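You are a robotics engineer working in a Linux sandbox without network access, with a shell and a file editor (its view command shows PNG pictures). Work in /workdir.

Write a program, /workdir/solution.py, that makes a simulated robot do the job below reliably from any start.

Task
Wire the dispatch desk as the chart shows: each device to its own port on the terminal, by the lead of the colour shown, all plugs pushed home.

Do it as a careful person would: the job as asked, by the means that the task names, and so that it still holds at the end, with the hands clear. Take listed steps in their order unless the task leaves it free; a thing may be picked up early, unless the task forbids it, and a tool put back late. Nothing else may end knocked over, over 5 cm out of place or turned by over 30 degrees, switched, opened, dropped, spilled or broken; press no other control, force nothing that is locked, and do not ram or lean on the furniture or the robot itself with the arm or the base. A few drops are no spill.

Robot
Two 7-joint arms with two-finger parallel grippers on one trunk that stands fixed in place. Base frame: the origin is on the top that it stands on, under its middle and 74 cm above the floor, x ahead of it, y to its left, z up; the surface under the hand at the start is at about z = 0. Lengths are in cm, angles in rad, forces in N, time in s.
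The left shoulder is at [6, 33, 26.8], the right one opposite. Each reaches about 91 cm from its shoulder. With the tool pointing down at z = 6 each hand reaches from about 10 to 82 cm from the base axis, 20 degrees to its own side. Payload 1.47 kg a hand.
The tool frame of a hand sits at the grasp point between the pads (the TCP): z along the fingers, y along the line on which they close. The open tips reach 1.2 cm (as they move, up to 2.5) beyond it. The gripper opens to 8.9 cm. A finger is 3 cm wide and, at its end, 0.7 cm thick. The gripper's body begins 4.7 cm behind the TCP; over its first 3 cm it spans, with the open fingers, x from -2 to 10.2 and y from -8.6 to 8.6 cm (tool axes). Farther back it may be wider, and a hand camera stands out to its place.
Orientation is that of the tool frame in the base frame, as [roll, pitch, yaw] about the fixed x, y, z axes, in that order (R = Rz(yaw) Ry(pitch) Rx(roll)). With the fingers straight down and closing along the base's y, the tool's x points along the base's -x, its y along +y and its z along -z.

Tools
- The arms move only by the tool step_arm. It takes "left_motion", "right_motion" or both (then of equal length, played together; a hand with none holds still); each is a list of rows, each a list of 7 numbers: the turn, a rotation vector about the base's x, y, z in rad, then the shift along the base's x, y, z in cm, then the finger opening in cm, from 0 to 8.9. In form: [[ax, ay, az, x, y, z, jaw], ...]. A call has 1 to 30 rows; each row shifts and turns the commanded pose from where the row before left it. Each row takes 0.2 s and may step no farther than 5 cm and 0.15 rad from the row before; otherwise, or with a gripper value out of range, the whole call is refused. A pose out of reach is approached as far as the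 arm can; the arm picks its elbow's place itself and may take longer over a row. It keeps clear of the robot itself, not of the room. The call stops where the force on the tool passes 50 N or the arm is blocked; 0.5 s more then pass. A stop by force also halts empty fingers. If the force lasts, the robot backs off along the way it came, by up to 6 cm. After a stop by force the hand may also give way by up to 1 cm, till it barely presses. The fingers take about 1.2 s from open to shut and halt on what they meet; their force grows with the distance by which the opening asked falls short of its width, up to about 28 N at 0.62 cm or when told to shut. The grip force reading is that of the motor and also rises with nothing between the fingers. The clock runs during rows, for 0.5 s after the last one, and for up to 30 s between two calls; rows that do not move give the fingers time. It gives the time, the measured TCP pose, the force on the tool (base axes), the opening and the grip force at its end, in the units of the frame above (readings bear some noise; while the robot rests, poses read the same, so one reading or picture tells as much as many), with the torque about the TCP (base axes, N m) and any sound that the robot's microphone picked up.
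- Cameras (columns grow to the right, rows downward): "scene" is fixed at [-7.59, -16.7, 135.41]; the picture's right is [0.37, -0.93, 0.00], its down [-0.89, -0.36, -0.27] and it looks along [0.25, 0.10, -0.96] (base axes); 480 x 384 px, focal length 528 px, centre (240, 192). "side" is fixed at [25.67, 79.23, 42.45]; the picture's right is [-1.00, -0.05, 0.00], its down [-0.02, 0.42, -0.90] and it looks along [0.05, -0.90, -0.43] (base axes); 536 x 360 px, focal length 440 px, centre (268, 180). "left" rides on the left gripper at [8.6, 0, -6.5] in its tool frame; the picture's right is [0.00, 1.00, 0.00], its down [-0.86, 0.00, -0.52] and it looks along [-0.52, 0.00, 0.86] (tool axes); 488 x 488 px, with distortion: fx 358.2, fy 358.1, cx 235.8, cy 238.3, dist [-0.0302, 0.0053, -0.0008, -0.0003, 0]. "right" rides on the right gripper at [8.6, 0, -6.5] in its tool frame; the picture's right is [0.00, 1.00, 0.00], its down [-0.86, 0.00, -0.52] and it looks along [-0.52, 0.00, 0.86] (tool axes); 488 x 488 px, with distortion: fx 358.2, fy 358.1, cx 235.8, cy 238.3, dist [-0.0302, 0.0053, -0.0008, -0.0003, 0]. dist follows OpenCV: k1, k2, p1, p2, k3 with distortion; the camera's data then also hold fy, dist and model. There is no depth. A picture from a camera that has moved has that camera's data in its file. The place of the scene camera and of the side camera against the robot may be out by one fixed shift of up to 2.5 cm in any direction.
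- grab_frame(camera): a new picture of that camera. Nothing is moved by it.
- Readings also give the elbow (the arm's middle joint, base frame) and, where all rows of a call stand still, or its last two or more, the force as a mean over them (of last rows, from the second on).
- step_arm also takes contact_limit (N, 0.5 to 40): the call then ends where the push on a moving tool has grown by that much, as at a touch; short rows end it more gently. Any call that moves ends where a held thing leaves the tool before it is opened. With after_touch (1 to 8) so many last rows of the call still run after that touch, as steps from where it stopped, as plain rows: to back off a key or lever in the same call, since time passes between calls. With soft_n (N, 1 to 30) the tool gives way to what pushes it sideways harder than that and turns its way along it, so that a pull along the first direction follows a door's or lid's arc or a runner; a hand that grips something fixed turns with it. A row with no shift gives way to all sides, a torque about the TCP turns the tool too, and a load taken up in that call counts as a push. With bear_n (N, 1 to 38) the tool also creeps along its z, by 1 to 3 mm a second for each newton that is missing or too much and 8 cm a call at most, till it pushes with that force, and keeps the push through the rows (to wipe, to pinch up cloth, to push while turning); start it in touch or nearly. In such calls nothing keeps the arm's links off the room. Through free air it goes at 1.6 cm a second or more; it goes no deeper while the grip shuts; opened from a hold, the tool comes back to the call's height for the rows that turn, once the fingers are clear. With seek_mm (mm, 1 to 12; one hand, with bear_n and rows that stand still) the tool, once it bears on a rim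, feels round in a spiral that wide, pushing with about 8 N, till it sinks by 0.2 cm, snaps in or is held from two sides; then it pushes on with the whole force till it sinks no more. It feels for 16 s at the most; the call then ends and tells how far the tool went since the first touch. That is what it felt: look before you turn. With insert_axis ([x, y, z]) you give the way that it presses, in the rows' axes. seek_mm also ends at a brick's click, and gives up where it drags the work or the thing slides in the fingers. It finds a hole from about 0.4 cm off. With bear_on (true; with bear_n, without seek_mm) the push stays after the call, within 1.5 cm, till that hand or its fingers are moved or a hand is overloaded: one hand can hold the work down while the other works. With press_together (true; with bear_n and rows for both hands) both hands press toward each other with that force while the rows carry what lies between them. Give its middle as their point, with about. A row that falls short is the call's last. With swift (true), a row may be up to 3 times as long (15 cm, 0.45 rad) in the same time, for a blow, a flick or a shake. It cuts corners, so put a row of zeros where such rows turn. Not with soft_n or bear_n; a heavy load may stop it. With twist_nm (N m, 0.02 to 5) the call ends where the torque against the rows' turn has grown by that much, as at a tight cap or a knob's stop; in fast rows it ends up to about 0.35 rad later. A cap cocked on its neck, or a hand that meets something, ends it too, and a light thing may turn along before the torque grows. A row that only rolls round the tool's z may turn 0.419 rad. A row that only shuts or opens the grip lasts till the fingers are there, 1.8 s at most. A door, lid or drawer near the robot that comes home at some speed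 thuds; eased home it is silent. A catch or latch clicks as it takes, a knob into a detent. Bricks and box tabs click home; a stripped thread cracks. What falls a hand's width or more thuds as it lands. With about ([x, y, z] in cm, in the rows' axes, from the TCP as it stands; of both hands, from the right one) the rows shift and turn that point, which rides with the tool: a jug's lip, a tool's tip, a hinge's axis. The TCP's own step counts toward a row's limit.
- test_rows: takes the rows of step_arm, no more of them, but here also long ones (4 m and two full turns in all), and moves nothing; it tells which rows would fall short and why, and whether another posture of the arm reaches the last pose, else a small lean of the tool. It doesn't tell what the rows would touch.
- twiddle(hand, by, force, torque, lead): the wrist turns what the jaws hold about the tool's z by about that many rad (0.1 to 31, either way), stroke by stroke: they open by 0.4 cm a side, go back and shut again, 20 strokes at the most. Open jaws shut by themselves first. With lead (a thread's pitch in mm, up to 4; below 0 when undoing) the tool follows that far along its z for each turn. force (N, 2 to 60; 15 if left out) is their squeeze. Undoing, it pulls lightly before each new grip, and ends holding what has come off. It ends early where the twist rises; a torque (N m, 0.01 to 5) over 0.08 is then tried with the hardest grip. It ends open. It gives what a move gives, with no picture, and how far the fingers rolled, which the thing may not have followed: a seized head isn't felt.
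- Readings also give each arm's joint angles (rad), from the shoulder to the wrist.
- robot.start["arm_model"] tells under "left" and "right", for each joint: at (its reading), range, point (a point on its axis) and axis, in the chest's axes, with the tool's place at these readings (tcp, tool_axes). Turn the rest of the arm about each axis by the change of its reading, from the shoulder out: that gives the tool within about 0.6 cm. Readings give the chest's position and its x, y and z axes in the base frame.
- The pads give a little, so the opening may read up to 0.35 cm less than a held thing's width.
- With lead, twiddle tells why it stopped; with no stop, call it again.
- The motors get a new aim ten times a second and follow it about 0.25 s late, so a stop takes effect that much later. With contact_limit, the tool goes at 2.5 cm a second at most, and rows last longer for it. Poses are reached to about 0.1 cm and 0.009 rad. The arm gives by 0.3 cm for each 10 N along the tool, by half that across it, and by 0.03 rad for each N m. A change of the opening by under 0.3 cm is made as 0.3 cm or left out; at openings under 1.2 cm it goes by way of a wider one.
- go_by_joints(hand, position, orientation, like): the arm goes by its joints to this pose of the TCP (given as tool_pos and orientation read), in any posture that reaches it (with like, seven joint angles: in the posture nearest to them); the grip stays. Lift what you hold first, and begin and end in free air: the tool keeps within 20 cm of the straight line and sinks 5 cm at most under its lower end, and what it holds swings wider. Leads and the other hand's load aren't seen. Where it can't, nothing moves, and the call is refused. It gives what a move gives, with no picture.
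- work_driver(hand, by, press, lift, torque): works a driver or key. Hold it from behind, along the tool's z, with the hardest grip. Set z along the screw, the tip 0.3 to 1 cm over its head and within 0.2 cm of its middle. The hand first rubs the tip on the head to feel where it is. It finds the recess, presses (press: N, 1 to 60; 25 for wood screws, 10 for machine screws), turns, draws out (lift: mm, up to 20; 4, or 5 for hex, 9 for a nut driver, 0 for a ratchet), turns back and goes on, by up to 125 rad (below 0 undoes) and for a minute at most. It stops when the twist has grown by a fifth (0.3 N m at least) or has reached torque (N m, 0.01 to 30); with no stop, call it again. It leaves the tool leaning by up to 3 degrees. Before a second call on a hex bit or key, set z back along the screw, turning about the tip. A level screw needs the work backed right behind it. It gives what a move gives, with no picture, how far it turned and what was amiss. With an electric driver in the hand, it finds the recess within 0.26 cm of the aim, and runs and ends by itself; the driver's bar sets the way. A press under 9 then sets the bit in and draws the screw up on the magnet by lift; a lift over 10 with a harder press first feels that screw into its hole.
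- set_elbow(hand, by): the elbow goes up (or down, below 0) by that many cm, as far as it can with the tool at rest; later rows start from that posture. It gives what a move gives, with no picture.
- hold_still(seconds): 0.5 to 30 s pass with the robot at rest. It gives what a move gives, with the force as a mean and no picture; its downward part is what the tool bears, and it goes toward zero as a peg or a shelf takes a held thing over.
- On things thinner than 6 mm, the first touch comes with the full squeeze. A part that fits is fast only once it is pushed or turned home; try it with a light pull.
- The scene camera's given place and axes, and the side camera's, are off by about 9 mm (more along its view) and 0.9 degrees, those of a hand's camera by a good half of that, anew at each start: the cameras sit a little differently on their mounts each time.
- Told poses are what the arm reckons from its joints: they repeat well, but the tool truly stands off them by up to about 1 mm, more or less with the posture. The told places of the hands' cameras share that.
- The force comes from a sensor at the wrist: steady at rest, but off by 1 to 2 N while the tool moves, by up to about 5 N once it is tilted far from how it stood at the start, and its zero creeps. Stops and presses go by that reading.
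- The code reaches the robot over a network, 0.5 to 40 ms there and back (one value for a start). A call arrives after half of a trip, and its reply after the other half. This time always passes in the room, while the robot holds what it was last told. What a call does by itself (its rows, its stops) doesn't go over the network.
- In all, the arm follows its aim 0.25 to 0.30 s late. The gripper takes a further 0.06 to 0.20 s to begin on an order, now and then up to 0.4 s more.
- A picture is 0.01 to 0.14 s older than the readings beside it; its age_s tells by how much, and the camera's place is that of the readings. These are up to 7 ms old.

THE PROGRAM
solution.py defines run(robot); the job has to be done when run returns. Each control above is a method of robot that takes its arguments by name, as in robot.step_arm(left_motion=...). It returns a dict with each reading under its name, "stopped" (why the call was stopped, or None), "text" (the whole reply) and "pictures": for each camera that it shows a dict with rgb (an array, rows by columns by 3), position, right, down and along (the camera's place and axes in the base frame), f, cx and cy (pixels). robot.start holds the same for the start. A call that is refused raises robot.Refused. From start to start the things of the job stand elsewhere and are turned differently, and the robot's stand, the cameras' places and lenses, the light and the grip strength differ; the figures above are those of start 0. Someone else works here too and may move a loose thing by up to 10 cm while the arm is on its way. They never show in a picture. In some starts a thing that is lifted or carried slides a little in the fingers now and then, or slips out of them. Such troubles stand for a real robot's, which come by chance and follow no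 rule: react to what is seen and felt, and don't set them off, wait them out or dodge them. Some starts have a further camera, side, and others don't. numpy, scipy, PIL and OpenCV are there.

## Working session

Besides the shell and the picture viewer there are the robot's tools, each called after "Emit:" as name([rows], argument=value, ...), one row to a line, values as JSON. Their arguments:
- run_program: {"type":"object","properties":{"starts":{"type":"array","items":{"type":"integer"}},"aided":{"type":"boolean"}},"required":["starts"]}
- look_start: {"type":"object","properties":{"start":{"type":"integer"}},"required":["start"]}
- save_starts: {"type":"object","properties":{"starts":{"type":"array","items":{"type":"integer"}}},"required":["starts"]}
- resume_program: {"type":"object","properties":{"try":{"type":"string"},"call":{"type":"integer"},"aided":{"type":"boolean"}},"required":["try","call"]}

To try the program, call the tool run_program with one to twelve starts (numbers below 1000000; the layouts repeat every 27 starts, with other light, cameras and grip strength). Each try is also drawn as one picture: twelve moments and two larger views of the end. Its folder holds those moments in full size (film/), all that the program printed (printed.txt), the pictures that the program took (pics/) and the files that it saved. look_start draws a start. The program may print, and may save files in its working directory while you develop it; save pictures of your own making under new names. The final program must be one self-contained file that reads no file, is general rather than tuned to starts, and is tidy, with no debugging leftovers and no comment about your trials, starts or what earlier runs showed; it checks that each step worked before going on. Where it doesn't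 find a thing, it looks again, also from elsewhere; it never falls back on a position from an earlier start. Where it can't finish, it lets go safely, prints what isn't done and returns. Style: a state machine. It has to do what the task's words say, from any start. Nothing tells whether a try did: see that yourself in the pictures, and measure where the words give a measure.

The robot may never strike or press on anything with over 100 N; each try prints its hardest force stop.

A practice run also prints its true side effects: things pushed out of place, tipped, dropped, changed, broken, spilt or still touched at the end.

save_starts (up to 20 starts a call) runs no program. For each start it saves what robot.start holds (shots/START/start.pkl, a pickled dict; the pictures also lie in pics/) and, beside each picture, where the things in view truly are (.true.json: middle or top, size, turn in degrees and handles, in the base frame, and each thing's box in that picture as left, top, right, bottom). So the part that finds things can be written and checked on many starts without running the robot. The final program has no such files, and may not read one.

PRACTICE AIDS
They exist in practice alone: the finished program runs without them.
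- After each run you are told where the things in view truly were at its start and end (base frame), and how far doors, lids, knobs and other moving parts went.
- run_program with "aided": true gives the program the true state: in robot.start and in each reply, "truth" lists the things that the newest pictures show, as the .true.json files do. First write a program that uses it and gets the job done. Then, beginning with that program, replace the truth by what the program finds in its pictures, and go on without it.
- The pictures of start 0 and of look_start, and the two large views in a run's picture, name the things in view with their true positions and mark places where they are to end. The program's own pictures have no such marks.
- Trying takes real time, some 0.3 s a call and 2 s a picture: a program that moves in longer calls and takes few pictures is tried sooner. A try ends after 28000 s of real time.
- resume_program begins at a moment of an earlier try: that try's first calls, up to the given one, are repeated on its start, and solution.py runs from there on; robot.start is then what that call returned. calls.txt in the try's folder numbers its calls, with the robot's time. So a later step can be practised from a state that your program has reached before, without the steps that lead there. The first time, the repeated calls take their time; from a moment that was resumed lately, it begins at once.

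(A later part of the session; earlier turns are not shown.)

```bash
cd /workdir && for f in dev/build.py dev/ed.py dev/x_log.py dev/x_run.py dev/seq.py dev/lg.sh dev/t_plan.py dev/t_rod.py dev/ld.py; do echo "#### $f"; cat $f; done; ls runs src dev
```

```text
#### dev/build.py
"""build.py [extra files...]: concatenates src/*.py and the given dev files into solution.py"""
import sys, glob
files = sorted(glob.glob('/workdir/src/*.py')) + sys.argv[1:]
open('/workdir/solution.py', 'w').write(''.join(open(f).read() for f in files))
#### dev/ed.py
def sub(path, *pairs):
    path='/workdir/'+path; s=open(path).read()
    for a,b in pairs:
        if isinstance(a,tuple):
            i=s.index(a[0]); j=s.index(a[1],i) if a[1] else len(s); s=s[:i]+b+s[j:]
        else:
            assert a in s,(path,a); s=s.replace(a,b)
    open(path,'w').write(s)
#### dev/x_log.py


# ---- development logging
import pickle, time
LOG = open('log.txt', 'w', buffering=1)
np.set_printoptions(precision=2, suppress=True, linewidth=200)
def log(*a): print(*a, file=LOG)
class Spy:
    def __init__(s, robot):
        s._r = robot; s.start = robot.start; s.Refused = robot.Refused; s.n = 0; s.last = robot.start; s.tag = ''; s.calls = 0
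    def grab_frame(s, camera):
        r = s._r.grab_frame(camera=camera); s.calls += 1
        pic = dict(r['pictures'][camera])
        name = f'p{s.n:03d}_{camera}{"_" + s.tag if s.tag else ""}'; s.n += 1
        rgb = pic.pop('rgb'); pic['png'] = cv2.imencode('.png', np.asarray(rgb)[..., ::-1])[1]
        pickle.dump(dict(pic=pic, state={k: v for k, v in s.last.items() if k not in ('pictures', 'truth')}, truth=r.get('truth')), open(name + '.pkl', 'wb'))
        log('   pic', name)
        return r
    def test_rows(s, **kw):
        s.calls += 1
        s.tested = 'refused'; r = s._r.test_rows(**kw); s.tested = r['text']
        return r
    def __getattr__(s, name):
        f = getattr(s._r, name)
        def call(**kw):
            t = time.time(); l = s.last = f(**kw); s.calls += 1
            hands = [h for h in HANDS if h + '_motion' in kw or kw.get('hand') == h]
            opts = {k: v for k, v in kw.items() if 'motion' not in k}
            for h in hands:
                ax = Rotation.from_euler('xyz', l[h + '_orientation']).as_matrix()
                hd, rl, dp = Rotation.from_matrix(ax @ tool_axes(0.0).T).as_euler('ZXY', degrees=True)
                log(f"   #{s.calls} [{l['clock']}] {name if name != 'step_arm' else ''}{h[0]} {l[h+'_tool_pos']} h{hd:.1f} l{-dp:.1f} r{rl:.1f} F{l[h+'_ft_force']} w{l[h+'_gripper_width']} q{np.round(l[h+'_joint angles'],1).tolist()} {opts or ''} {l['stopped'] or ''} ({time.time()-t:.0f}s)")
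            extra = [t for t in l['text'].split('\n') if t.strip() and not t.startswith(('clock', 'left_', 'right_', 'chest', 'left joints', 'right joints'))]
            if extra: log('       ', extra)
            return l
        return call
#### dev/x_run.py


import copy, traceback
def _wrap(name):
    f = getattr(Job, name)
    def g(self):
        spy = self.rig.robot; spy.tag = name; t = time.time()
        log(f'== {name}')
        out = f(self)
        if name == 'survey':
            pickle.dump(dict(self.rig.mount), open('mounts.pkl', 'wb')); log('   sockets', [s.place.round(2).tolist() for s in self.row.sockets] if self.row else None)
        if name == 'look' and out != State.CHECK:
            log('   leads', [(l.colour, round(float(l.length), 1), l.loose_ends, l.under or '', [round(float(p.quality), 2) for p in l.plugs]) for l in self.leads])
        if name == 'plan' and out == State.APPROACH:
            m = self.move
            tag = f"{m.lead.colour[0]}{'I' if m.socket else 'p' if m.plug else 'c'}{m.hand[0].upper()}"
            log(f'   MOVE {self.moves_made} {tag} cost {m.cost:.2f} way {(m.way * [1, 1, 57.3]).round(0).tolist()} style {({k: round(float(v), 2) for k, v in m.style.items()})} clock {spy.last["clock"]} real {time.time() - T0:.0f} call {spy.calls}')
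            SEQ.append(tag)
            plain = lambda l: dict(colour=l.colour, path=l.path, under=l.under, plugs=[(p.centre, p.axes, p.socket is not None) for p in l.plugs])
            pickle.dump(dict(sockets=[dict(vars(s)) for s in self.row.sockets], leads=[plain(l) for l in self.leads], pic=spy.n, tag=tag, colour=m.lead.colour, way=m.way, shape=m.shape, cost=m.cost), open(f'm{self.moves_made:02d}.pkl', 'wb'))
        EXPECT = dict(approach=['grip'], grip=['carry'], carry=['aim', 'put_down'], aim=['insert'], insert=['release'], check=['check', 'done'], look=['plan', 'check'], survey=['chart'], chart=['look'], press=[])
        if name in EXPECT and out.value not in EXPECT[name]: SEQ.append(f'!{name}>{out.value}')
        elif name == 'insert' and not self.move.socket.snapped: SEQ.append('!nosnap')
        elif name == 'carry' and self.move.socket and out.value != 'aim': SEQ.append('!stop')
        return out
    setattr(Job, name, g)
SEQ = []; T0 = time.time()
for _s in State: _wrap(_s.value)
_fit = fit_plug
def fit_plug(views, colour, guess, spread):
    p = _fit(views, colour, guess, spread)
    if len(views) == 1:
        log('   fit', colour, 'q%.2f' % p.quality, p.centre, 'd', (p.centre - guess.centre) @ guess.axes, np.degrees(Rotation.from_matrix(guess.axes.T @ p.axes).as_rotvec()))
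    return p
_reaches = Rig.reaches
def reaches(self, hand, path):
    ok = _reaches(self, hand, path)
    if not ok: log('   refused', hand, [(p * [1, 1, 1, 57.3, 57.3, 57.3]).round().astype(int).tolist() for p in path[-7:]], self.robot.tested[:300])
    return ok
Rig.reaches = reaches
def run(robot):
    spy = Spy(robot)
    try:
        Job(spy).run()
    except Exception:
        log(traceback.format_exc()); print(traceback.format_exc()[-400:])
    print(' '.join(SEQ), 'clock %.0f real %.0f' % (spy.last['clock'], time.time() - T0))
#### dev/seq.py
"""seq.py run first last [cols] [scale]: desk pictures before each move with the plan drawn on them"""
import sys,re; sys.path.insert(0,'/workdir/dev')
from data import *
def load(S,f):
    d=pickle.load(open(f,'rb')); so=[S.Socket(**s) for s in d['sockets']]; row=S.Row(so); leads=[]
    for l in d['leads']:
        leads.append(S.Lead(l['colour'],[S.Plug(c,a,socket=row.of(l['colour'])[e] if st else None) for e,(c,a,st) in enumerate(l['plugs'])],l['path'],set(l['under'])))
    return d,row,leads
def looks(S,run,pic,n=6):
    m=pickle.load(open(run+'/mounts.pkl','rb'))
    fs=[f for f in sorted(glob.glob(run+'/p*_look.pkl')) if int(re.search(r'/p(\d+)_',f).group(1))<pic]
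    fs.sort(key=lambda f:int(re.search(r'/p(\d+)_',f).group(1)))
    return [view(S,f,m) for f in fs[-n:]]
def desk(S,run,k,res=0.2,marks=True):
    d,row,leads=load(S,f'{run}/m{k:02d}.pkl'); im,px=draw_desk(S,looks(S,run,d['pic']),[],row.middle,res)
    if marks:
        cv2.polylines(im,[np.array([px(p) for p in d['way']])],False,(255,0,255),1); cv2.circle(im,px(d['way'][0]),7,(255,0,255),1)
        for p in d['shape']: cv2.circle(im,px(p),1,(0,0,0),-1)
    miss=''.join(c[0] for c in S.COLOURS if c not in [l.colour for l in leads])
    return im[5:,20:-20],f"{k} {d['tag']} {d['cost']:.1f} {'-'+miss if miss else ''}"
if __name__=='__main__':
    S=lib(); run='/workdir/runs/'+sys.argv[1]; ks=[k for k in range(int(sys.argv[2]),int(sys.argv[3])+1) if os.path.exists(f'{run}/m{k:02d}.pkl')]
    res=float(sys.argv[5]) if len(sys.argv)>5 else 0.2
    ims,labs=zip(*[desk(S,run,k,res) for k in ks]); montage([i.copy() for i in ims],int(sys.argv[4]) if len(sys.argv)>4 else 3,1.0,'/workdir/dev/v/m.png',labels=labs)
#### dev/lg.sh
#!/bin/bash
# lg.sh run move lines [skip]
f=/workdir/runs/$1/log.txt; n=$(grep -n "MOVE $2 " $f | cut -d: -f1)
sed -n "$n,\$p" $f | grep -v "pic p" | grep -v "^        \[.stopped in row [0-9]* (.* hand): the force on the tool changed" | grep -v refused | sed "s/ q\[[^]]*\]//; s/{.contact_limit.*}/CL/; s/, 'insert_axis.*}/}/; s/stopped in row \([0-9]*\) ([a-z]* hand): /STOP\1 /; s/the force on the tool changed by.*/touch/; s/  ([0-9]*s)$//; s/ style.*//; s/^ *//" | head -$3 | tail -n +${4:-1} | cut -c1-${W:-140}
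#### dev/t_plan.py
import sys,time; sys.path.insert(0,'dev')
from data import *
S=lib(); np.set_printoptions(precision=1,suppress=True,linewidth=200)
LAY=pickle.load(open('dev/lay.pkl','rb'))
def plot(row,leads,mv=None,res=0.3):
    im=np.full((int(44/res),int(130/res),3),90,np.uint8); px=lambda p:(int((row.middle+65-p[1])/res),int((43-p[0])/res))
    cv2.rectangle(im,px((39,row.span[1])),px((43,row.span[0])),(160,160,160),-1)
    for f,r in S.FEET: cv2.circle(im,px(f),int(r/res),(200,200,200),1)
    for l in sorted(leads,key=lambda l:-len(l.under)):
        cv2.polylines(im,[np.array([px(p) for p in l.path])],False,COL[l.colour],1,cv2.LINE_AA)
        for p in l.plugs: cv2.line(im,px(p.centre-1.2*p.axes[:,0]),px(p.centre+1.2*p.axes[:,0]),COL[l.colour],4)
    if mv is not None:
        cv2.polylines(im,[np.array([px(p) for p in mv.way])],False,(255,0,255),1)
        cv2.polylines(im,[np.array([px(p) for p in mv.shape])],False,(0,0,0),1)
    return im
def apply(row,leads,mv):
    l=mv.lead; sh=mv.shape.copy(); plugs=[]
    for e in (0,1):
        d=sh[0]-sh[1] if e==0 else sh[-1]-sh[-2]
        p=l.plugs[e] if l.plugs[e].socket else S.Plug(np.r_[sh[-e],0.8],S.spin('z',np.arctan2(d[1],d[0])),1.0)
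        if mv.socket is row.of(l.colour)[e]:
            p=S.seated_plug(mv.socket); w=np.clip(1-np.abs(np.arange(13)-12*e)/7,0,1); sh+=w[:,None]*(p.centre[:2]-sh[-e])
        plugs.append(p)
    path=S.resampled(sh,0.25); run=.25*np.arange(len(path)); h=np.full(len(path),.2)
    for p,d in zip(plugs,(run,run[::-1])): h=np.maximum(h,p.centre[2]*np.exp(-(d/10)**2))
    l.plugs=plugs; l.path=np.c_[path,h]
    for o in leads:
        if o is l: continue
        cross=S.cKDTree(o.path[:,:2]).query(path)[0].min()<0.4
        if not cross: l.under.discard(o.colour); o.under.discard(l.colour)
        elif o.colour not in l.under: o.under.add(l.colour)
if __name__=='__main__':
    ims=[]
    for i in map(int,sys.argv[1:]):
        row,leads=LAY[i]; out=[]; t=time.time()
        for k in range(18):
            ms=S.Planner(row,leads,[]).moves()
            if not ms: break
            m=ms[0]; out.append(f"{m.lead.colour[0]}{'I' if m.socket else 'p' if m.plug else 'c'}{m.hand[0].upper()}{m.cost:.1f}")
            ims.append(plot(row,leads,m)); apply(row,leads,m)
        ims.append(plot(row,leads)); print(i,' '.join(out),'%.0fs'%(time.time()-t))
    montage(ims[:40],4,1.0,'dev/v/m.png',labels=range(99))
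#### dev/t_rod.py
import sys; sys.path.insert(0,'dev')
from seq import *
S=lib(); cases=[]
for run in sys.argv[1:]:
    L=open(run+'/log.txt').read().split('MOVE ')[1:]
    for k in range(1,min(len(L),16)):
        if not os.path.exists(f'{run}/m{k+1:02d}.pkl'): continue
        d,row,leads=load(S,f'{run}/m{k:02d}.pkl'); d2,row2,leads2=load(S,f'{run}/m{k+1:02d}.pkl')
        a=[l for l in leads if l.colour==d['colour']][0]; b=[l for l in leads2 if l.colour==d['colour']]
        if not b or b[0].done or '== carry' not in L[k-1] or abs(a.length-b[0].length)>2: continue
        if d['tag'][1]=='I' and len(b[0].seated_ends)==len(a.seated_ends): continue
        n=S.resampled(a.path[:,:2],count=13); way=d['way']; held=int(np.linalg.norm(n-way[0,:2],axis=1).argmin())
        if d['tag'][1]=='I': way=np.vstack([way,way[-1]+[S.AIM_GAP,0,0]])
        cases.append((n,held,S.refined(way[None]-[0,0,way[0,2]],10),[e*12 for e in a.seated_ends],S.resampled(b[0].path[:,:2],count=13),d['tag']))
print(len(cases))
for B in (60,120,250,500,1000):
    out=[]
    for P in (3,6,10,16):
        S.STIFFNESS=B; S.PLUG_DRAG=P
        e=[np.linalg.norm(S.dragged(n,h,t,s)[0,-1]-o,axis=1) for n,h,t,s,o,_ in cases]
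        out.append('%.2f/%.2f'%(np.mean(e),np.mean([max(x[0],x[-1]) for x in e])))
    print(B,out)
#### dev/ld.py
import sys, glob, pickle, numpy as np, cv2, importlib.util
sys.path.insert(0,'/workdir/dev')
from mont import montage
def lib(extra=()):
    import types
    m = types.ModuleType('S'); sys.modules['S']=m
    src=''.join(open(f).read() for f in sorted(glob.glob('/workdir/src/*.py'))+list(extra))
    open('/tmp/S_lib.py','w').write(src)
    exec(compile(src,'/tmp/S_lib.py','exec'),m.__dict__)
    return m
def rec(f):
    d=pickle.load(open(f,'rb')); p=d['pic']
    if 'png' in p: p['rgb']=cv2.imdecode(p['png'],1)[...,::-1].copy()
    d['hand']='left' if '_left' in f else 'right' if '_right' in f else None
    return d
def bgr(f): return rec(f)['pic']['rgb'][...,::-1].copy()
def view(S,f,mount=None):
    d=rec(f); h=d['hand']
    v=S.View(d['pic'],np.zeros(6) if mount is None else mount[h],d['state'][h+'_gripper_width']); v.hand=h; v.truth=d.get('truth'); v.name=f.split('/')[-1][:-4]
    return v
def show(files,cols=4,scale=0.75,out='/workdir/dev/v/m.png'):
    montage([bgr(f) for f in files],cols,scale,out,rot=True,labels=[f.split('/')[-1][:-4] for f in files])
dev:
ba.pkl
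ba.py
base.py
build.py
data.py
ed.py
finger.py
finger2.py
geo.py
lay.pkl
ld.py
lg.sh
mk_lay.py
mont.py
mounts.pkl
seq.py
t_ba.py
t_cal.py
t_hand.py
t_hand2.py
t_leads.py
t_plan.py
t_refit.py
t_rod.py
v
x_collect.py
x_exp.py
x_log.py
x_run.py

runs:
003_start0
004_start0
004_start27
004_start54
005_start0
006_start0
007_start0
007_start108
007_start135
007_start27
007_start54
007_start81
008_start0
009_start1
009_start10
009_start11
009_start12
009_start2
009_start3
009_start4
009_start5
009_start6
009_start7
009_start8
009_start9
010_start0
010_start6
011_start10
011_start11
011_start3
011_start9
012_start0
013_start0

src:
a_head.py
b_view.py
c_rig.py
d_sockets.py
e_leads.py
f_model.py
g_plan.py
h_job.py
```

```bash
cd /workdir && head -30 runs/011_start10/log.txt | cut -c1-220; W=170 bash dev/lg.sh 011_start10 1 60
```

```text
== survey
   #1 [4.4] l [33.01, 53.99, 14.99] h17.8 l15.1 r0.1 F[0.0, 0.0, 0.0] w6.48 q[0.4, -1.0, -1.1, 2.7, -1.0, 1.0, -2.8]   (7s)
   #1 [4.4] r [33.0, -6.04, 15.01] h0.2 l15.0 r-0.1 F[0.3, 0.3, -0.1] w6.48 q[1.0, -0.3, -0.1, 2.6, -0.4, 0.7, -2.0]   (7s)
   pic p000_left_survey
   pic p001_right_survey
   #4 [5.7] l [33.04, 41.96, 15.02] h7.8 l15.2 r0.3 F[-0.2, 0.3, 0.1] w6.48 q[0.4, -1.1, -0.9, 2.9, -0.9, 1.0, -2.7]   (3s)
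   #4 [5.7] r [32.99, -18.04, 15.04] h0.2 l15.0 r0.0 F[0.4, 0.2, -0.2] w6.48 q[0.8, -0.7, -0.3, 2.9, -0.5, 0.7, -2.2]   (3s)
   pic p002_left_survey
   pic p003_right_survey
   #7 [7.7] l [33.01, 30.09, 15.03] h0.3 l15.2 r0.2 F[-0.2, -0.1, -0.2] w6.48 q[0.7, -1.0, -0.6, 3.0, -0.8, 0.9, -2.5]   (3s)
   #7 [7.7] r [33.04, -29.98, 15.04] h0.2 l15.0 r-0.1 F[0.2, 0.7, 0.3] w6.48 q[0.6, -1.0, -0.5, 3.0, -0.7, 0.9, -2.6]   (3s)
   pic p004_left_survey
   pic p005_right_survey
   #10 [8.9] l [32.99, 17.99, 14.98] h0.0 l15.1 r0.2 F[-0.1, 0.0, -0.1] w6.48 q[1.0, -0.7, -0.4, 2.9, -0.6, 0.8, -2.1]   (3s)
   #10 [8.9] r [33.07, -42.03, 15.01] h-7.8 l15.1 r0.2 F[0.2, 0.3, 0.2] w6.48 q[0.3, -1.0, -0.8, 2.9, -0.8, 0.9, -2.8]   (3s)
   pic p006_left_survey
   pic p007_right_survey
   #13 [10.2] l [33.06, 6.0, 15.08] h-0.0 l15.2 r0.1 F[-0.2, -0.1, 0.0] w6.48 q[1.2, -0.3, -0.3, 2.6, -0.5, 0.7, -1.9]   (2s)
   #13 [10.2] r [33.05, -54.02, 14.98] h-17.8 l15.0 r0.4 F[0.6, 0.2, 0.0] w6.48 q[0.3, -0.9, -1.0, 2.8, -0.9, 0.8, -2.9]   (2s)
   pic p008_left_survey
   pic p009_right_survey
   sockets [[39.05, 31.65, 3.43], [39.05, 17.09, 3.44], [39.05, 5.24, 3.39], [39.05, 1.64, 3.38], [39.05, -1.96, 3.4], [39.05, -5.56, 3.3], [39.05, -9.2, 3.29], [39.05, -19.02, 3.31], [39.05, -29.02, 3.3], [39.05, -39.48
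== chart
   #16 [17.2] r [5.99, -57.03, 30.02] h-89.9 l-0.0 r0.2 F[0.3, 0.2, 0.0] w6.48 q[-0.5, -1.2, -0.6, 2.5, -0.6, 1.7, -2.4]   (11s)
   #17 [19.1] l [39.07, -1.85, 30.01] h-0.0 l36.9 r-0.0 F[0.1, -0.1, -0.1] w8.88 q[1.1, -0.2, -0.1, 2.2, -0.7, 0.9, -1.7]   (4s)
   pic p010_left_chart
== look
   #19 [24.6] l [25.05, 9.57, 26.96] h-0.1 l-20.1 r0.1 F[0.1, 0.0, -0.1] w8.88 q[1.2, -0.4, -0.5, 2.3, 0.1, 1.5, -2.3]   (9s)
   #19 [24.6] r [25.07, -16.5, 26.99] h-0.1 l-20.0 r0.1 F[0.0, -0.3, 0.5] w8.88 q[0.6, -0.5, -0.1, 2.4, 0.1, 1.6, -2.6]   (9s)
   pic p011_left_look
MOVE 1 wIR cost -2.09 way [[32.0, -44.0, -77.0], [30.0, -44.0, -77.0], [30.0, -45.0, -46.0], [34.0, -29.0, 0.0]]
== approach
#30 [41.2] r [32.06, -42.79, 9.79] h-76.7 l12.1 r-0.1 F[0.4, 0.0, 0.6] w2.6 
fit white q0.98 [ 32.37 -43.61   0.91] d [-0.17  0.09  0.07] [-0.29  1.18 -1.86]
== grip
#32 [44.8] r [32.2, -42.61, 2.82] h-78.1 l12.1 r0.3 F[0.4, -0.2, 0.4] w2.6 CL
#33 [45.9] r [32.2, -42.6, 2.83] h-78.6 l12.1 r0.3 F[0.5, 0.0, 0.7] w1.68 
#34 [46.9] r [32.2, -42.6, 2.83] h-78.8 l12.1 r0.3 F[0.5, 0.4, 0.8] w1.68 
== carry
#35 [53.5] r [30.32, -39.49, 7.75] h-31.8 l11.7 r0.2 F[0.5, -0.1, 0.0] w1.72 CL
#36 [58.4] r [32.62, -28.94, 7.78] h-0.2 l12.0 r-0.2 F[0.4, 0.1, -0.2] w1.72 CL
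== aim
#37 [60.4] r [32.47, -28.91, 5.22] h-0.5 l15.0 r-0.1 F[0.4, 0.1, 0.1] w1.72 CL
fit white q0.90 [ 33.66 -28.92   3.29] d [ 0.03 -0.   -0.06] [ 0.1  -2.98  0.54]
== insert
#39 [62.4] r [35.17, -28.94, 5.35] h-0.2 l12.4 r-0.0 F[0.3, -0.1, -0.2] w1.72 CL
#40 [66.6] r [36.5, -28.96, 5.52] h-0.0 l8.5 r-0.2 F[-1.0, 0.0, 0.0] w1.68 {'bear_n': 25, 'seek_mm': 5} STOP5 it sank and bears again, or is held from two sides; the comm
['the right tool went since the first touch: [0.8, -0.02, 0.15]', 'heard: snap', 'STOP5 it sank and bears again, or is held from two sides; the commanded pose is now the 
== release
#41 [67.5] r [36.5, -28.97, 5.52] h-0.0 l8.5 r-0.2 F[0.1, 0.2, 0.2] w2.4 
#42 [68.3] r [36.49, -28.96, 5.51] h-0.0 l8.5 r-0.2 F[0.2, 0.1, 0.4] w2.4 
#43 [70.0] r [36.46, -28.94, 12.62] h-0.0 l8.6 r-0.2 F[0.3, 0.1, -0.2] w2.4 
== look
#44 [74.6] l [25.09, 9.56, 26.94] h0.0 l-20.0 r0.1 F[0.4, 0.3, -0.2] w8.88 
#44 [74.6] r [25.02, -16.42, 27.05] h-0.2 l-19.9 r0.2 F[0.0, -0.7, 0.1] w8.88 
#47 [76.3] l [25.08, 26.61, 27.02] h-0.2 l-20.1 r-0.1 F[0.2, 0.2, 0.0] w8.88 
#47 [76.3] r [24.97, -33.45, 27.03] h-0.2 l-19.9 r0.2 F[-0.2, -0.5, 0.0] w8.88 
#50 [77.9] l [25.07, 43.56, 27.0] h9.0 l-20.1 r-0.1 F[0.3, 0.0, 0.0] w8.88 
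#50 [77.9] r [24.97, -50.49, 27.03] h-14.9 l-19.8 r-0.0 F[-0.4, -0.3, -0.1] w8.88 
leads [('red', 37.0, [0, 1], '', [0.96, 0.69]), ('yellow', 39.6, [0, 1], '', [0.99, 0.77]), ('green', 36.8, [0, 1], '', [0.56, 0.94]), ('blue', 47.7, [0, 1], '', [0.95, 0
== plan
#53 [85.0] r [5.93, -56.93, 29.96] h-90.1 l0.1 r-0.1 F[0.0, -0.2, -0.1] w8.88 
MOVE 2 bIL cost -1.70 way [[28.0, 27.0, 94.0], [26.0, 25.0, 94.0], [26.0, 22.0, 57.0], [34.0, 32.0, 0.0]]
== approach
#55 [90.0] l [27.68, 25.94, 9.79] h94.3 l11.9 r-0.1 F[0.2, 0.1, -0.1] w2.6 
fit blue q1.00 [27.44 26.9   0.95] d [-0.12  0.16  0.18] [0.82 3.41 0.18]
== grip
#57 [93.6] l [27.49, 25.86, 2.77] h94.2 l11.9 r-0.1 F[0.1, 0.3, 0.1] w2.6 CL
#58 [94.7] l [27.5, 25.86, 2.78] h94.2 l11.9 r-0.1 F[0.0, 0.1, 0.6] w1.72 
#59 [95.7] l [27.5, 25.86, 2.78] h94.2 l11.9 r-0.1 F[0.2, 0.3, 0.5] w1.72 
== carry
#60 [102.2] l [27.54, 24.07, 7.77] h39.4 l11.8 r-0.1 F[0.0, -0.1, -0.3] w1.72 CL
#61 [106.4] l [32.43, 31.72, 7.74] h-0.1 l11.8 r-0.1 F[0.0, -0.2, -0.3] w1.72 CL
== aim
#62 [108.4] l [32.44, 31.66, 5.22] h-0.1 l14.2 r0.1 F[0.2, 0.1, -0.2] w1.72 CL
fit blue q0.96 [33.69 31.71  3.32] d [ 0.1  -0.   -0.16] [-0.14 -1.76  0.55]
== insert
#64 [110.2] l [35.19, 31.63, 5.47] h-0.1 l12.6 r-0.3 F[-0.1, -0.2, -0.2] w1.72 CL
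#65 [114.2] l [36.48, 31.55, 5.47] h-0.3 l9.2 r-0.3 F[-1.2, -0.1, 0.0] w1.72 {'bear_n': 25, 'seek_mm': 5} STOP5 it sank and bears again, or is held from two sides; the co
['the left tool went since the first touch: [0.77, -0.03, 0.11]', 'heard: snap', 'STOP5 it sank and bears again, or is held from two sides; the commanded pose is now the 
== release
#66 [115.1] l [36.48, 31.56, 5.47] h-0.3 l9.2 r-0.3 F[0.0, -0.1, -0.1] w2.4 
#67 [115.9] l [36.47, 31.55, 5.47] h-0.3 l9.2 r-0.3 F[-0.1, -0.1, -0.1] w2.4 
#68 [117.7] l [36.46, 31.56, 12.5] h-0.3 l9.3 r-0.3 F[0.0, 0.3, -0.1] w2.4 
== look
#69 [121.8] l [25.07, 9.57, 27.0] h-0.1 l-20.0 r0.1 F[0.3, 0.2, 0.1] w8.88 
#69 [121.8] r [24.95, -16.37, 26.98] h-0.0 l-20.0 r0.0 F[-0.2, -0.6, -0.1] w8.88 
#72 [123.4] l [25.04, 26.55, 27.02] h0.1 l-20.0 r0.0 F[0.3, 0.1, 0.2] w8.88 
#72 [123.4] r [24.95, -33.39, 26.92] h-0.6 l-19.9 r-0.0 F[-0.2, -0.2, 0.1] w8.88 
#75 [125.0] l [25.06, 43.6, 27.01] h9.1 l-20.0 r0.0 F[0.2, 0.0, 0.0] w8.88 
```

```bash
cd /workdir && cat runs/013_start0/printed.txt | head -60 | cut -c1-250; nproc; ls runs/011_start10 | head -30
```

```text
2
calls.txt
film
film.png
log.txt
m01.pkl
m02.pkl
m03.pkl
m04.pkl
m05.pkl
m06.pkl
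m07.pkl
m08.pkl
m09.pkl
m10.pkl
m11.pkl
mounts.pkl
p000_left_survey.pkl
p001_right_survey.pkl
p002_left_survey.pkl
p003_right_survey.pkl
p004_left_survey.pkl
p005_right_survey.pkl
p006_left_survey.pkl
p007_right_survey.pkl
p008_left_survey.pkl
p009_right_survey.pkl
p010_left_chart.pkl
p011_left_look.pkl
p012_right_look.pkl
p013_left_look.pkl
```

```bash
cd /workdir && for r in runs/011_start*; do echo "## $r"; grep -c "heard: snap" $r/log.txt; grep -n "'bear_n': 38" $r/log.txt | cut -c1-200 | head -8; done; grep -n -B12 -A30 "== press" runs/011_start*/log.txt | grep -v "pic p" | sed "s/ q\[[^]]*\]//" | cut -c1-230 | head -70
```

```text
## runs/011_start10
10
## runs/011_start11
9
100:   #65 [126.2] l [36.71, -5.78, 5.54] h-0.9 l2.3 r3.9 F[-31.5, 7.4, 8.3] w1.72 q[0.5, 0.4, 0.4, 2.1, -0.4, 0.7, -2.0] {'bear_n': 38, 'insert_axis': [1, 0, 0]}  (7s)
503:   #304 [483.5] l [36.63, -2.07, 5.63] h-0.1 l1.5 r0.9 F[-33.7, 9.7, 6.4] w1.68 q[-0.3, 0.7, 1.2, 2.2, -0.9, 0.9, -1.7] {'bear_n': 38, 'insert_axis': [1, 0, 0]}  (8s)
669:   #403 [635.7] l [36.79, 17.0, 5.97] h-0.6 l1.5 r0.7 F[-32.6, -1.7, 10.1] w1.68 q[1.0, -0.1, -0.5, 2.7, -0.1, 0.5, -2.6] {'bear_n': 38, 'insert_axis': [1, 0, 0]}  (7s)
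717:   #432 [694.4] l [37.36, 5.12, 5.91] h-1.2 l2.9 r1.8 F[-38.9, 8.7, 16.7] w1.72 q[2.6, -0.6, -1.8, 2.4, -0.9, 0.8, -1.8] {'bear_n': 38, 'insert_axis': [1, 0, 0]}  (6s)
733:   #442 [709.3] l [36.53, 5.15, 4.94] h-0.1 l12.0 r-0.1 F[-30.0, 7.9, 3.8] w1.72 q[2.6, -0.4, -1.9, 2.5, -1.0, 0.6, -1.6] {'bear_n': 38, 'insert_axis': [1, 0, 0]}  (6s)
828:   #500 [823.6] l [36.86, 31.43, 5.72] h0.2 l3.6 r1.2 F[-35.2, 9.2, 11.3] w1.72 q[1.3, -0.9, -1.4, 2.8, -1.2, 1.0, -2.2] {'bear_n': 38, 'insert_axis': [1, 0, 0]}  (7s)
873:   #526 [878.4] l [36.89, 1.6, 6.07] h-1.8 l2.7 r0.6 F[-29.1, 8.2, 9.1] w1.72 q[2.7, -0.6, -1.9, 2.3, -0.9, 0.8, -1.7] {'bear_n': 38, 'insert_axis': [1, 0, 0]}  (7s)
## runs/011_start3
9
329:   #218 [408.0] l [37.09, 17.07, 5.43] h-1.6 l4.5 r0.3 F[-32.5, -3.5, 8.7] w1.73 q[0.7, -0.1, -0.2, 2.7, -0.1, 0.4, -2.6] {'bear_n': 38, 'insert_axis': [1, 0, 0]}  (11s)
562:   #367 [690.8] l [36.77, -9.25, 5.44] h-1.1 l6.8 r0.7 F[-34.4, 9.4, 10.0] w1.73 q[0.8, 0.4, 0.1, 2.1, -0.3, 0.6, -2.0] {'bear_n': 38, 'insert_axis': [1, 0, 0]}  (6s)
## runs/011_start9
6
4023:   #3051 [2952.0] r [36.7, 10.82, 5.93] h0.5 l7.1 r-1.4 F[-26.2, -7.3, 2.6] w1.73 q[-0.1, 1.2, 1.4, 1.9, -1.4, 1.3, -1.4] {'bear_n': 38, 'insert_axis': [1, 0, 0]}  (9s)
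runs/011_start11/log.txt-717-   #432 [694.4] l [37.36, 5.12, 5.91] h-1.2 l2.9 r1.8 F[-38.9, 8.7, 16.7] w1.72 {'bear_n': 38, 'insert_axis': [1, 0, 0]}  (6s)
runs/011_start11/log.txt-718-== release
runs/011_start11/log.txt-719-   #433 [695.8] l [37.35, 5.14, 5.9] h-1.0 l3.0 r1.6 F[-0.1, 0.8, 0.1] w2.4   (4s)
runs/011_start11/log.txt-720-   #434 [696.5] l [37.35, 5.13, 5.9] h-1.0 l3.0 r1.6 F[0.1, 0.8, 0.1] w2.4   (1s)
runs/011_start11/log.txt-721-   #435 [698.2] l [39.37, 5.16, 12.97] h-0.6 l4.9 r0.9 F[-0.3, 1.3, 0.1] w2.4   (2s)
runs/011_start11/log.txt-722-== look
runs/011_start11/log.txt-723-== check
runs/011_start11/log.txt-724-   #436 [699.4] r [22.14, -49.45, 28.73] h-53.8 l-8.1 r-1.2 F[0.6, 0.2, 0.1] w8.88   (1s)
runs/011_start11/log.txt-725-        ['right hand out of reach, approached as far as the arm can: row 3 (row 3: joint 3, 7 at its end (1 is at the shoulder); short by 2.8 cm and 0.087 rad)']
runs/011_start11/log.txt-726-   #437 [701.3] l [36.93, 5.02, 16.04] h0.5 l1.9 r-0.6 F[0.1, 1.0, -0.1] w6.52   (3s)
runs/011_start11/log.txt-728-   fit green q0.98 [36.96  5.06  3.41] d [-0.48  0.07 -0.02] [-0.19 -0.09 -0.72]
runs/011_start11/log.txt:729:== press
runs/011_start11/log.txt-730-   #439 [702.8] l [34.98, 5.03, 12.39] h0.5 l13.9 r-0.8 F[-0.5, 1.0, 0.3] w2.36   (2s)
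runs/011_start11/log.txt-731-   #440 [706.1] l [34.98, 5.05, 5.44] h0.5 l13.9 r-0.8 F[0.1, 1.0, 0.5] w2.36 {'contact_limit': 4}  (4s)
runs/011_start11/log.txt-732-   #441 [707.2] l [34.96, 5.08, 5.41] h0.8 l13.8 r-0.7 F[-0.5, 3.5, 1.5] w1.72   (2s)
runs/011_start11/log.txt-733-   #442 [709.3] l [36.53, 5.15, 4.94] h-0.1 l12.0 r-0.1 F[-30.0, 7.9, 3.8] w1.72 {'bear_n': 38, 'insert_axis': [1, 0, 0]}  (6s)
runs/011_start11/log.txt-734-        ['heard: snap']
runs/011_start11/log.txt-735-   #443 [710.1] l [36.57, 5.16, 4.94] h-0.0 l12.1 r-0.2 F[-20.3, 6.1, 0.2] w1.68   (1s)
runs/011_start11/log.txt-736-   #444 [711.6] l [36.57, 5.16, 4.94] h0.0 l12.0 r-0.2 F[-0.4, 0.8, 0.4] w2.4   (3s)
runs/011_start11/log.txt-737-   #445 [713.3] l [37.81, 5.02, 12.41] h0.5 l14.1 r-1.0 F[-0.4, 1.2, 0.4] w2.4   (3s)
runs/011_start11/log.txt-738-== check
runs/011_start11/log.txt-739-   #446 [714.5] r [20.53, -50.69, 28.9] h-58.8 l-7.2 r-1.3 F[0.9, 0.1, 0.3] w8.88   (2s)
runs/011_start11/log.txt-740-        ['right hand out of reach, approached as far as the arm can: row 3 (row 3: joint 3, 7 at its end (1 is at the shoulder); short by 2.5 cm and 0.07 rad)']
runs/011_start11/log.txt-741-   #447 [716.6] l [36.7, 4.87, 16.5] h0.8 l2.1 r-0.4 F[-0.1, 0.7, -0.2] w6.48   (3s)
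runs/011_start11/log.txt-743-   fit green q0.97 [37.34  5.    3.41] d [-0.11  0.01 -0.02] [-0.17  1.06  0.13]
runs/011_start11/log.txt-744-== look
runs/011_start11/log.txt-745-   #449 [720.1] l [26.76, 9.16, 27.5] h1.0 l-17.9 r-0.3 F[-0.2, 1.0, -0.4] w8.88   (5s)
runs/011_start11/log.txt-746-   #449 [720.1] r [24.89, -16.66, 27.01] h0.3 l-20.0 r0.1 F[0.6, 0.1, 0.0] w8.88   (5s)
runs/011_start11/log.txt-749-   #452 [721.3] l [26.69, 21.9, 27.46] h1.1 l-17.8 r-0.6 F[-0.1, 1.2, -0.7] w8.88   (2s)
runs/011_start11/log.txt-750-   #452 [721.3] r [24.93, -26.33, 27.04] h-0.5 l-20.1 r-0.1 F[0.2, 0.2, 0.1] w8.88   (2s)
runs/011_start11/log.txt-751-        ['right hand out of reach, approached as far as the arm can: row 3 (row 3: joint 1, 7 at its end (1 is at the shoulder); short by 3.2 cm and 0.0 rad)']
runs/011_start11/log.txt-754-   #455 [722.1] l [26.27, 26.13, 27.41] h2.5 l-18.3 r-0.4 F[0.2, 1.1, -0.2] w8.88   (1s)
runs/011_start11/log.txt-755-   #455 [722.1] r [24.95, -28.17, 27.05] h-2.1 l-20.1 r-0.7 F[0.2, 0.4, -0.4] w8.88   (1s)
runs/011_start11/log.txt-756-        ['right hand out of reach, approached as far as the arm can: row 1 (row 1: joint 1, 7 at its end (1 is at the shoulder); short by 2.2 cm and 0.017 rad)']
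runs/011_start11/log.txt-759-   leads [('red', 36.9, [], '', [0.0, 0.0]), ('yellow', 39.9, [0, 1], '', [0.99, 0.91]), ('green', 37.3, [], '', [0.0, 0.0]), ('blue', 47.5, [0, 1], '', [0.86, 0.96]), ('white', 39.8, [], {'red'}, [0.0
```

```bash
cd /workdir && sed -i 's/for B in (60,120,250,500,1000)/for B in (500,1000,2000,4000)/; s/for P in (3,6,10,16)/for P in (10,16,25,40)/' dev/t_rod.py && timeout 500 python3 dev/t_rod.py runs/011_start*
```

```text
37
500 ['2.10/2.57', '2.18/2.59', '2.31/2.74', '2.47/2.96']
1000 ['1.80/2.55', '1.83/2.42', '1.87/2.34', '1.98/2.50']
2000 ['1.86/2.85', '1.71/2.49', '1.62/2.30', '1.71/2.12']
4000 ['2.50/4.74', '2.19/3.71', '1.91/2.96', '1.67/2.44']
```

```bash
cd /workdir && grep -B6 -A3 "'bear_n': 38" runs/011_start11/log.txt runs/011_start3/log.txt runs/011_start9/log.txt -h | grep -v "pic p" | grep -v "^==" | sed "s/ q\[[^]]*\]//; s/, 'insert_axis.*1, 0, 0\]}/}/; s/stopped in row//g" | cut -c1-190 | head -90
```

```text
   fit white q0.77 [33.42 -5.86  3.35] d [ 0.09 -0.02 -0.13] [ 0.04 -3.38  0.39]
   #63 [114.6] l [34.9, -5.73, 5.4] h0.2 l12.8 r0.1 F[0.0, 0.7, 0.2] w1.72 {'contact_limit': 6}  (8s)
   #64 [124.5] l [36.18, -5.74, 5.83] h-0.2 l4.0 r2.9 F[-1.1, 0.4, 0.5] w1.68 {'bear_n': 25, 'seek_mm': 5}  5 (left hand): it sank and bears again, or is held from two sides; the commanded p
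        ['the left tool went since the first touch: [0.73, -0.07, 0.48]', ' 5 (left hand): it sank and bears again, or is held from two sides; the commanded pose is now the measured one']
   #65 [126.2] l [36.71, -5.78, 5.54] h-0.9 l2.3 r3.9 F[-31.5, 7.4, 8.3] w1.72 {'bear_n': 38}  (7s)
        ['heard: snap']
   #66 [127.6] l [36.72, -5.77, 5.53] h-0.9 l2.3 r3.9 F[0.3, 0.6, 0.8] w2.4   (3s)
--
   fit red q0.94 [33.59 -2.22  3.4 ] d [ 0.24 -0.   -0.15] [-0.01 -3.74 -0.39]
   #302 [474.9] l [34.74, -2.19, 5.45] h0.2 l12.1 r0.0 F[-0.2, 0.6, 0.6] w1.72 {'contact_limit': 6}  (8s)
   #303 [481.8] l [36.01, -2.09, 5.85] h0.9 l3.6 r0.1 F[-1.0, 1.3, -1.0] w1.68 {'bear_n': 25, 'seek_mm': 5}  5 (left hand): it sank and bears again, or is held from two sides; the commanded 
        ['the left tool went since the first touch: [0.72, 0.02, 0.45]', ' 5 (left hand): it sank and bears again, or is held from two sides; the commanded pose is now the measured one']
   #304 [483.5] l [36.63, -2.07, 5.63] h-0.1 l1.5 r0.9 F[-33.7, 9.7, 6.4] w1.68 {'bear_n': 38}  (8s)
        ['heard: snap']
   #305 [485.1] l [36.65, -2.06, 5.61] h-0.1 l1.5 r0.9 F[0.1, 1.0, 0.0] w2.4   (5s)
--
   fit green q0.76 [33.73 16.55  3.49] d [ 0.11 -0.   -0.08] [-0.01  2.02  0.09]
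   #401 [626.4] l [35.18, 16.51, 5.86] h0.3 l12.7 r0.5 F[-0.4, 0.9, 0.7] w1.72 {'contact_limit': 6}  (8s)
   #402 [634.0] l [36.19, 16.96, 6.23] h0.2 l3.6 r0.2 F[-2.1, 1.8, 0.8] w1.68 {'bear_n': 25, 'seek_mm': 5}  5 (left hand): it sank and bears again, or is held from two sides; the commanded p
        ['the left tool went since the first touch: [0.82, 0.34, 0.46]', ' 5 (left hand): it sank and bears again, or is held from two sides; the commanded pose is now the measured one']
   #403 [635.7] l [36.79, 17.0, 5.97] h-0.6 l1.5 r0.7 F[-32.6, -1.7, 10.1] w1.68 {'bear_n': 38}  (7s)
        ['heard: snap']
   #404 [637.2] l [36.8, 17.0, 5.96] h-0.6 l1.7 r0.7 F[-0.2, 1.1, 0.3] w2.4   (4s)
--
   fit green q0.75 [32.37  4.9   3.42] d [-0.89 -0.01 -0.08] [-0.31  1.03 -0.23]
   #430 [684.6] l [35.87, 4.9, 5.63] h0.3 l13.7 r0.3 F[-0.5, 1.0, 0.0] w1.72 {'contact_limit': 6}  (7s)
   #431 [692.7] l [37.22, 5.14, 5.95] h-0.7 l5.0 r1.0 F[-0.4, 0.7, 0.1] w1.72 {'bear_n': 25, 'seek_mm': 5}  5 (left hand): it sank and bears again, or is held from two sides; the commanded p
        ['the left tool went since the first touch: [0.86, 0.22, 0.43]', ' 5 (left hand): it sank and bears again, or is held from two sides; the commanded pose is now the measured one']
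   #432 [694.4] l [37.36, 5.12, 5.91] h-1.2 l2.9 r1.8 F[-38.9, 8.7, 16.7] w1.72 {'bear_n': 38}  (6s)
   #433 [695.8] l [37.35, 5.14, 5.9] h-1.0 l3.0 r1.6 F[-0.1, 0.8, 0.1] w2.4   (4s)
   #434 [696.5] l [37.35, 5.13, 5.9] h-1.0 l3.0 r1.6 F[0.1, 0.8, 0.1] w2.4   (1s)
--
   fit green q0.98 [36.96  5.06  3.41] d [-0.48  0.07 -0.02] [-0.19 -0.09 -0.72]
   #439 [702.8] l [34.98, 5.03, 12.39] h0.5 l13.9 r-0.8 F[-0.5, 1.0, 0.3] w2.36   (2s)
   #440 [706.1] l [34.98, 5.05, 5.44] h0.5 l13.9 r-0.8 F[0.1, 1.0, 0.5] w2.36 {'contact_limit': 4}  (4s)
   #441 [707.2] l [34.96, 5.08, 5.41] h0.8 l13.8 r-0.7 F[-0.5, 3.5, 1.5] w1.72   (2s)
   #442 [709.3] l [36.53, 5.15, 4.94] h-0.1 l12.0 r-0.1 F[-30.0, 7.9, 3.8] w1.72 {'bear_n': 38}  (6s)
        ['heard: snap']
   #443 [710.1] l [36.57, 5.16, 4.94] h-0.0 l12.1 r-0.2 F[-20.3, 6.1, 0.2] w1.68   (1s)
   #444 [711.6] l [36.57, 5.16, 4.94] h0.0 l12.0 r-0.2 F[-0.4, 0.8, 0.4] w2.4   (3s)
--
   fit blue q0.85 [33.71 31.1   3.54] d [ 0.12  0.01 -0.12] [-0.09 -0.12  0.13]
   #498 [816.0] l [35.2, 31.28, 5.66] h-0.1 l13.0 r0.3 F[-0.1, 1.0, 0.5] w1.72 {'contact_limit': 6}  (6s)
   #499 [821.9] l [36.2, 31.43, 5.92] h0.4 l6.0 r0.5 F[-0.6, 2.1, -1.2] w1.68 {'bear_n': 25, 'seek_mm': 5}  5 (left hand): it sank and bears again, or is held from two sides; the commanded p
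        ['the left tool went since the first touch: [0.83, 0.27, 0.35]', ' 5 (left hand): it sank and bears again, or is held from two sides; the commanded pose is now the measured one']
   #500 [823.6] l [36.86, 31.43, 5.72] h0.2 l3.6 r1.2 F[-35.2, 9.2, 11.3] w1.72 {'bear_n': 38}  (7s)
        ['heard: snap']
   #501 [825.4] l [36.87, 31.43, 5.73] h0.2 l3.6 r1.2 F[-0.1, 1.1, 0.2] w2.4   (4s)
--
   fit blue q0.95 [33.45  1.54  3.14] d [ 0.1   0.   -0.31] [ 0.07 -3.77 -0.05]
   #524 [862.6] l [34.97, 1.58, 5.72] h0.1 l13.2 r0.3 F[-0.8, 0.9, 0.7] w1.72 {'contact_limit': 6}  (9s)
   #525 [876.7] l [36.28, 1.62, 6.2] h-1.3 l4.4 r0.0 F[-1.1, -0.3, -0.5] w1.68 {'bear_n': 25, 'seek_mm': 5}  5 (left hand): it sank and bears again, or is held from two sides; the commanded 
        ['the left tool went since the first touch: [0.72, 0.11, 0.49]', ' 5 (left hand): it sank and bears again, or is held from two sides; the commanded pose is now the measured one']
   #526 [878.4] l [36.89, 1.6, 6.07] h-1.8 l2.7 r0.6 F[-29.1, 8.2, 9.1] w1.72 {'bear_n': 38}  (7s)
        ['heard: snap']
   #527 [879.7] l [36.88, 1.6, 6.07] h-1.7 l2.7 r0.5 F[-0.3, 1.1, 0.1] w2.4   (5s)
--
   fit green q0.85 [33.8  17.37  3.37] d [ 0.02  0.02 -0.1 ] [ 0.1  -1.68 -0.21]
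   #216 [400.1] l [35.52, 17.22, 5.44] h0.1 l13.1 r-0.0 F[-0.2, -0.2, -0.3] w1.73 {'contact_limit': 6}  (9s)
   #217 [406.2] l [36.37, 17.08, 5.73] h-1.0 l6.3 r-0.2 F[-1.9, 0.0, 0.5] w1.68 {'bear_n': 25, 'seek_mm': 5}  5 (left hand): it sank and bears again, or is held from two sides; the commanded
        ['the left tool went since the first touch: [0.66, -0.14, 0.4]', ' 5 (left hand): it sank and bears again, or is held from two sides; the commanded pose is now the measured one']
   #218 [408.0] l [37.09, 17.07, 5.43] h-1.6 l4.5 r0.3 F[-32.5, -3.5, 8.7] w1.73 {'bear_n': 38}  (11s)
        ['heard: snap']
   #219 [409.6] l [37.1, 17.06, 5.42] h-1.5 l4.5 r0.3 F[-0.4, 0.3, -0.1] w2.39   (4s)
--
   fit yellow q0.90 [33.88 -9.11  3.23] d [ 0.13  0.02 -0.18] [0.17 0.69 0.17]
   #365 [681.8] l [34.91, -9.1, 5.42] h0.0 l11.6 r0.2 F[0.1, -0.7, 0.2] w1.73 {'contact_limit': 6}  (8s)
   #366 [689.0] l [36.19, -9.18, 5.63] h-0.8 l8.6 r-0.3 F[0.2, -1.0, -1.4] w1.73 {'bear_n': 25, 'seek_mm': 5}  5 (left hand): it sank and bears again, or is held from two sides; the commande
        ['the left tool went since the first touch: [0.58, 0.06, 0.15]', ' 5 (left hand): it sank and bears again, or is held from two sides; the commanded pose is now the measured one']
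   #367 [690.8] l [36.77, -9.25, 5.44] h-1.1 l6.8 r0.7 F[-34.4, 9.4, 10.0] w1.73 {'bear_n': 38}  (6s)
        ['heard: snap']
   #368 [692.4] l [36.78, -9.25, 5.45] h-0.9 l6.7 r0.7 F[0.0, 0.1, 0.0] w2.39   (3s)
--
   fit yellow q0.81 [33.47 10.8   3.76] d [-0.01  0.01 -0.05] [-0.15 -1.05 -0.38]
   #3049 [2945.5] r [34.66, 10.81, 6.05] h0.4 l13.6 r-0.2 F[0.7, -0.1, 0.0] w1.73 {'contact_limit': 6}  (9s)
   #3050 [2950.2] r [35.89, 10.77, 6.01] h-0.0 l8.7 r-0.7 F[-0.7, -0.4, -0.4] w1.67 {'bear_n': 25, 'seek_mm': 5}  5 (right hand): it sank and bears again, or is held from two sides; the comm
        ['the right tool went since the first touch: [1.03, -0.03, -0.1]', ' 5 (right hand): it sank and bears again, or is held from two sides; the commanded pose is now the measured one']
   #3051 [2952.0] r [36.7, 10.82, 5.93] h0.5 l7.1 r-1.4 F[-26.2, -7.3, 2.6] w1.73 {'bear_n': 38}  (9s)
        ['heard: snap']
   #3052 [2953.3] r [36.71, 10.82, 5.94] h0.4 l7.1 r-1.4 F[0.6, 0.3, 0.0] w2.4   (4s)
```

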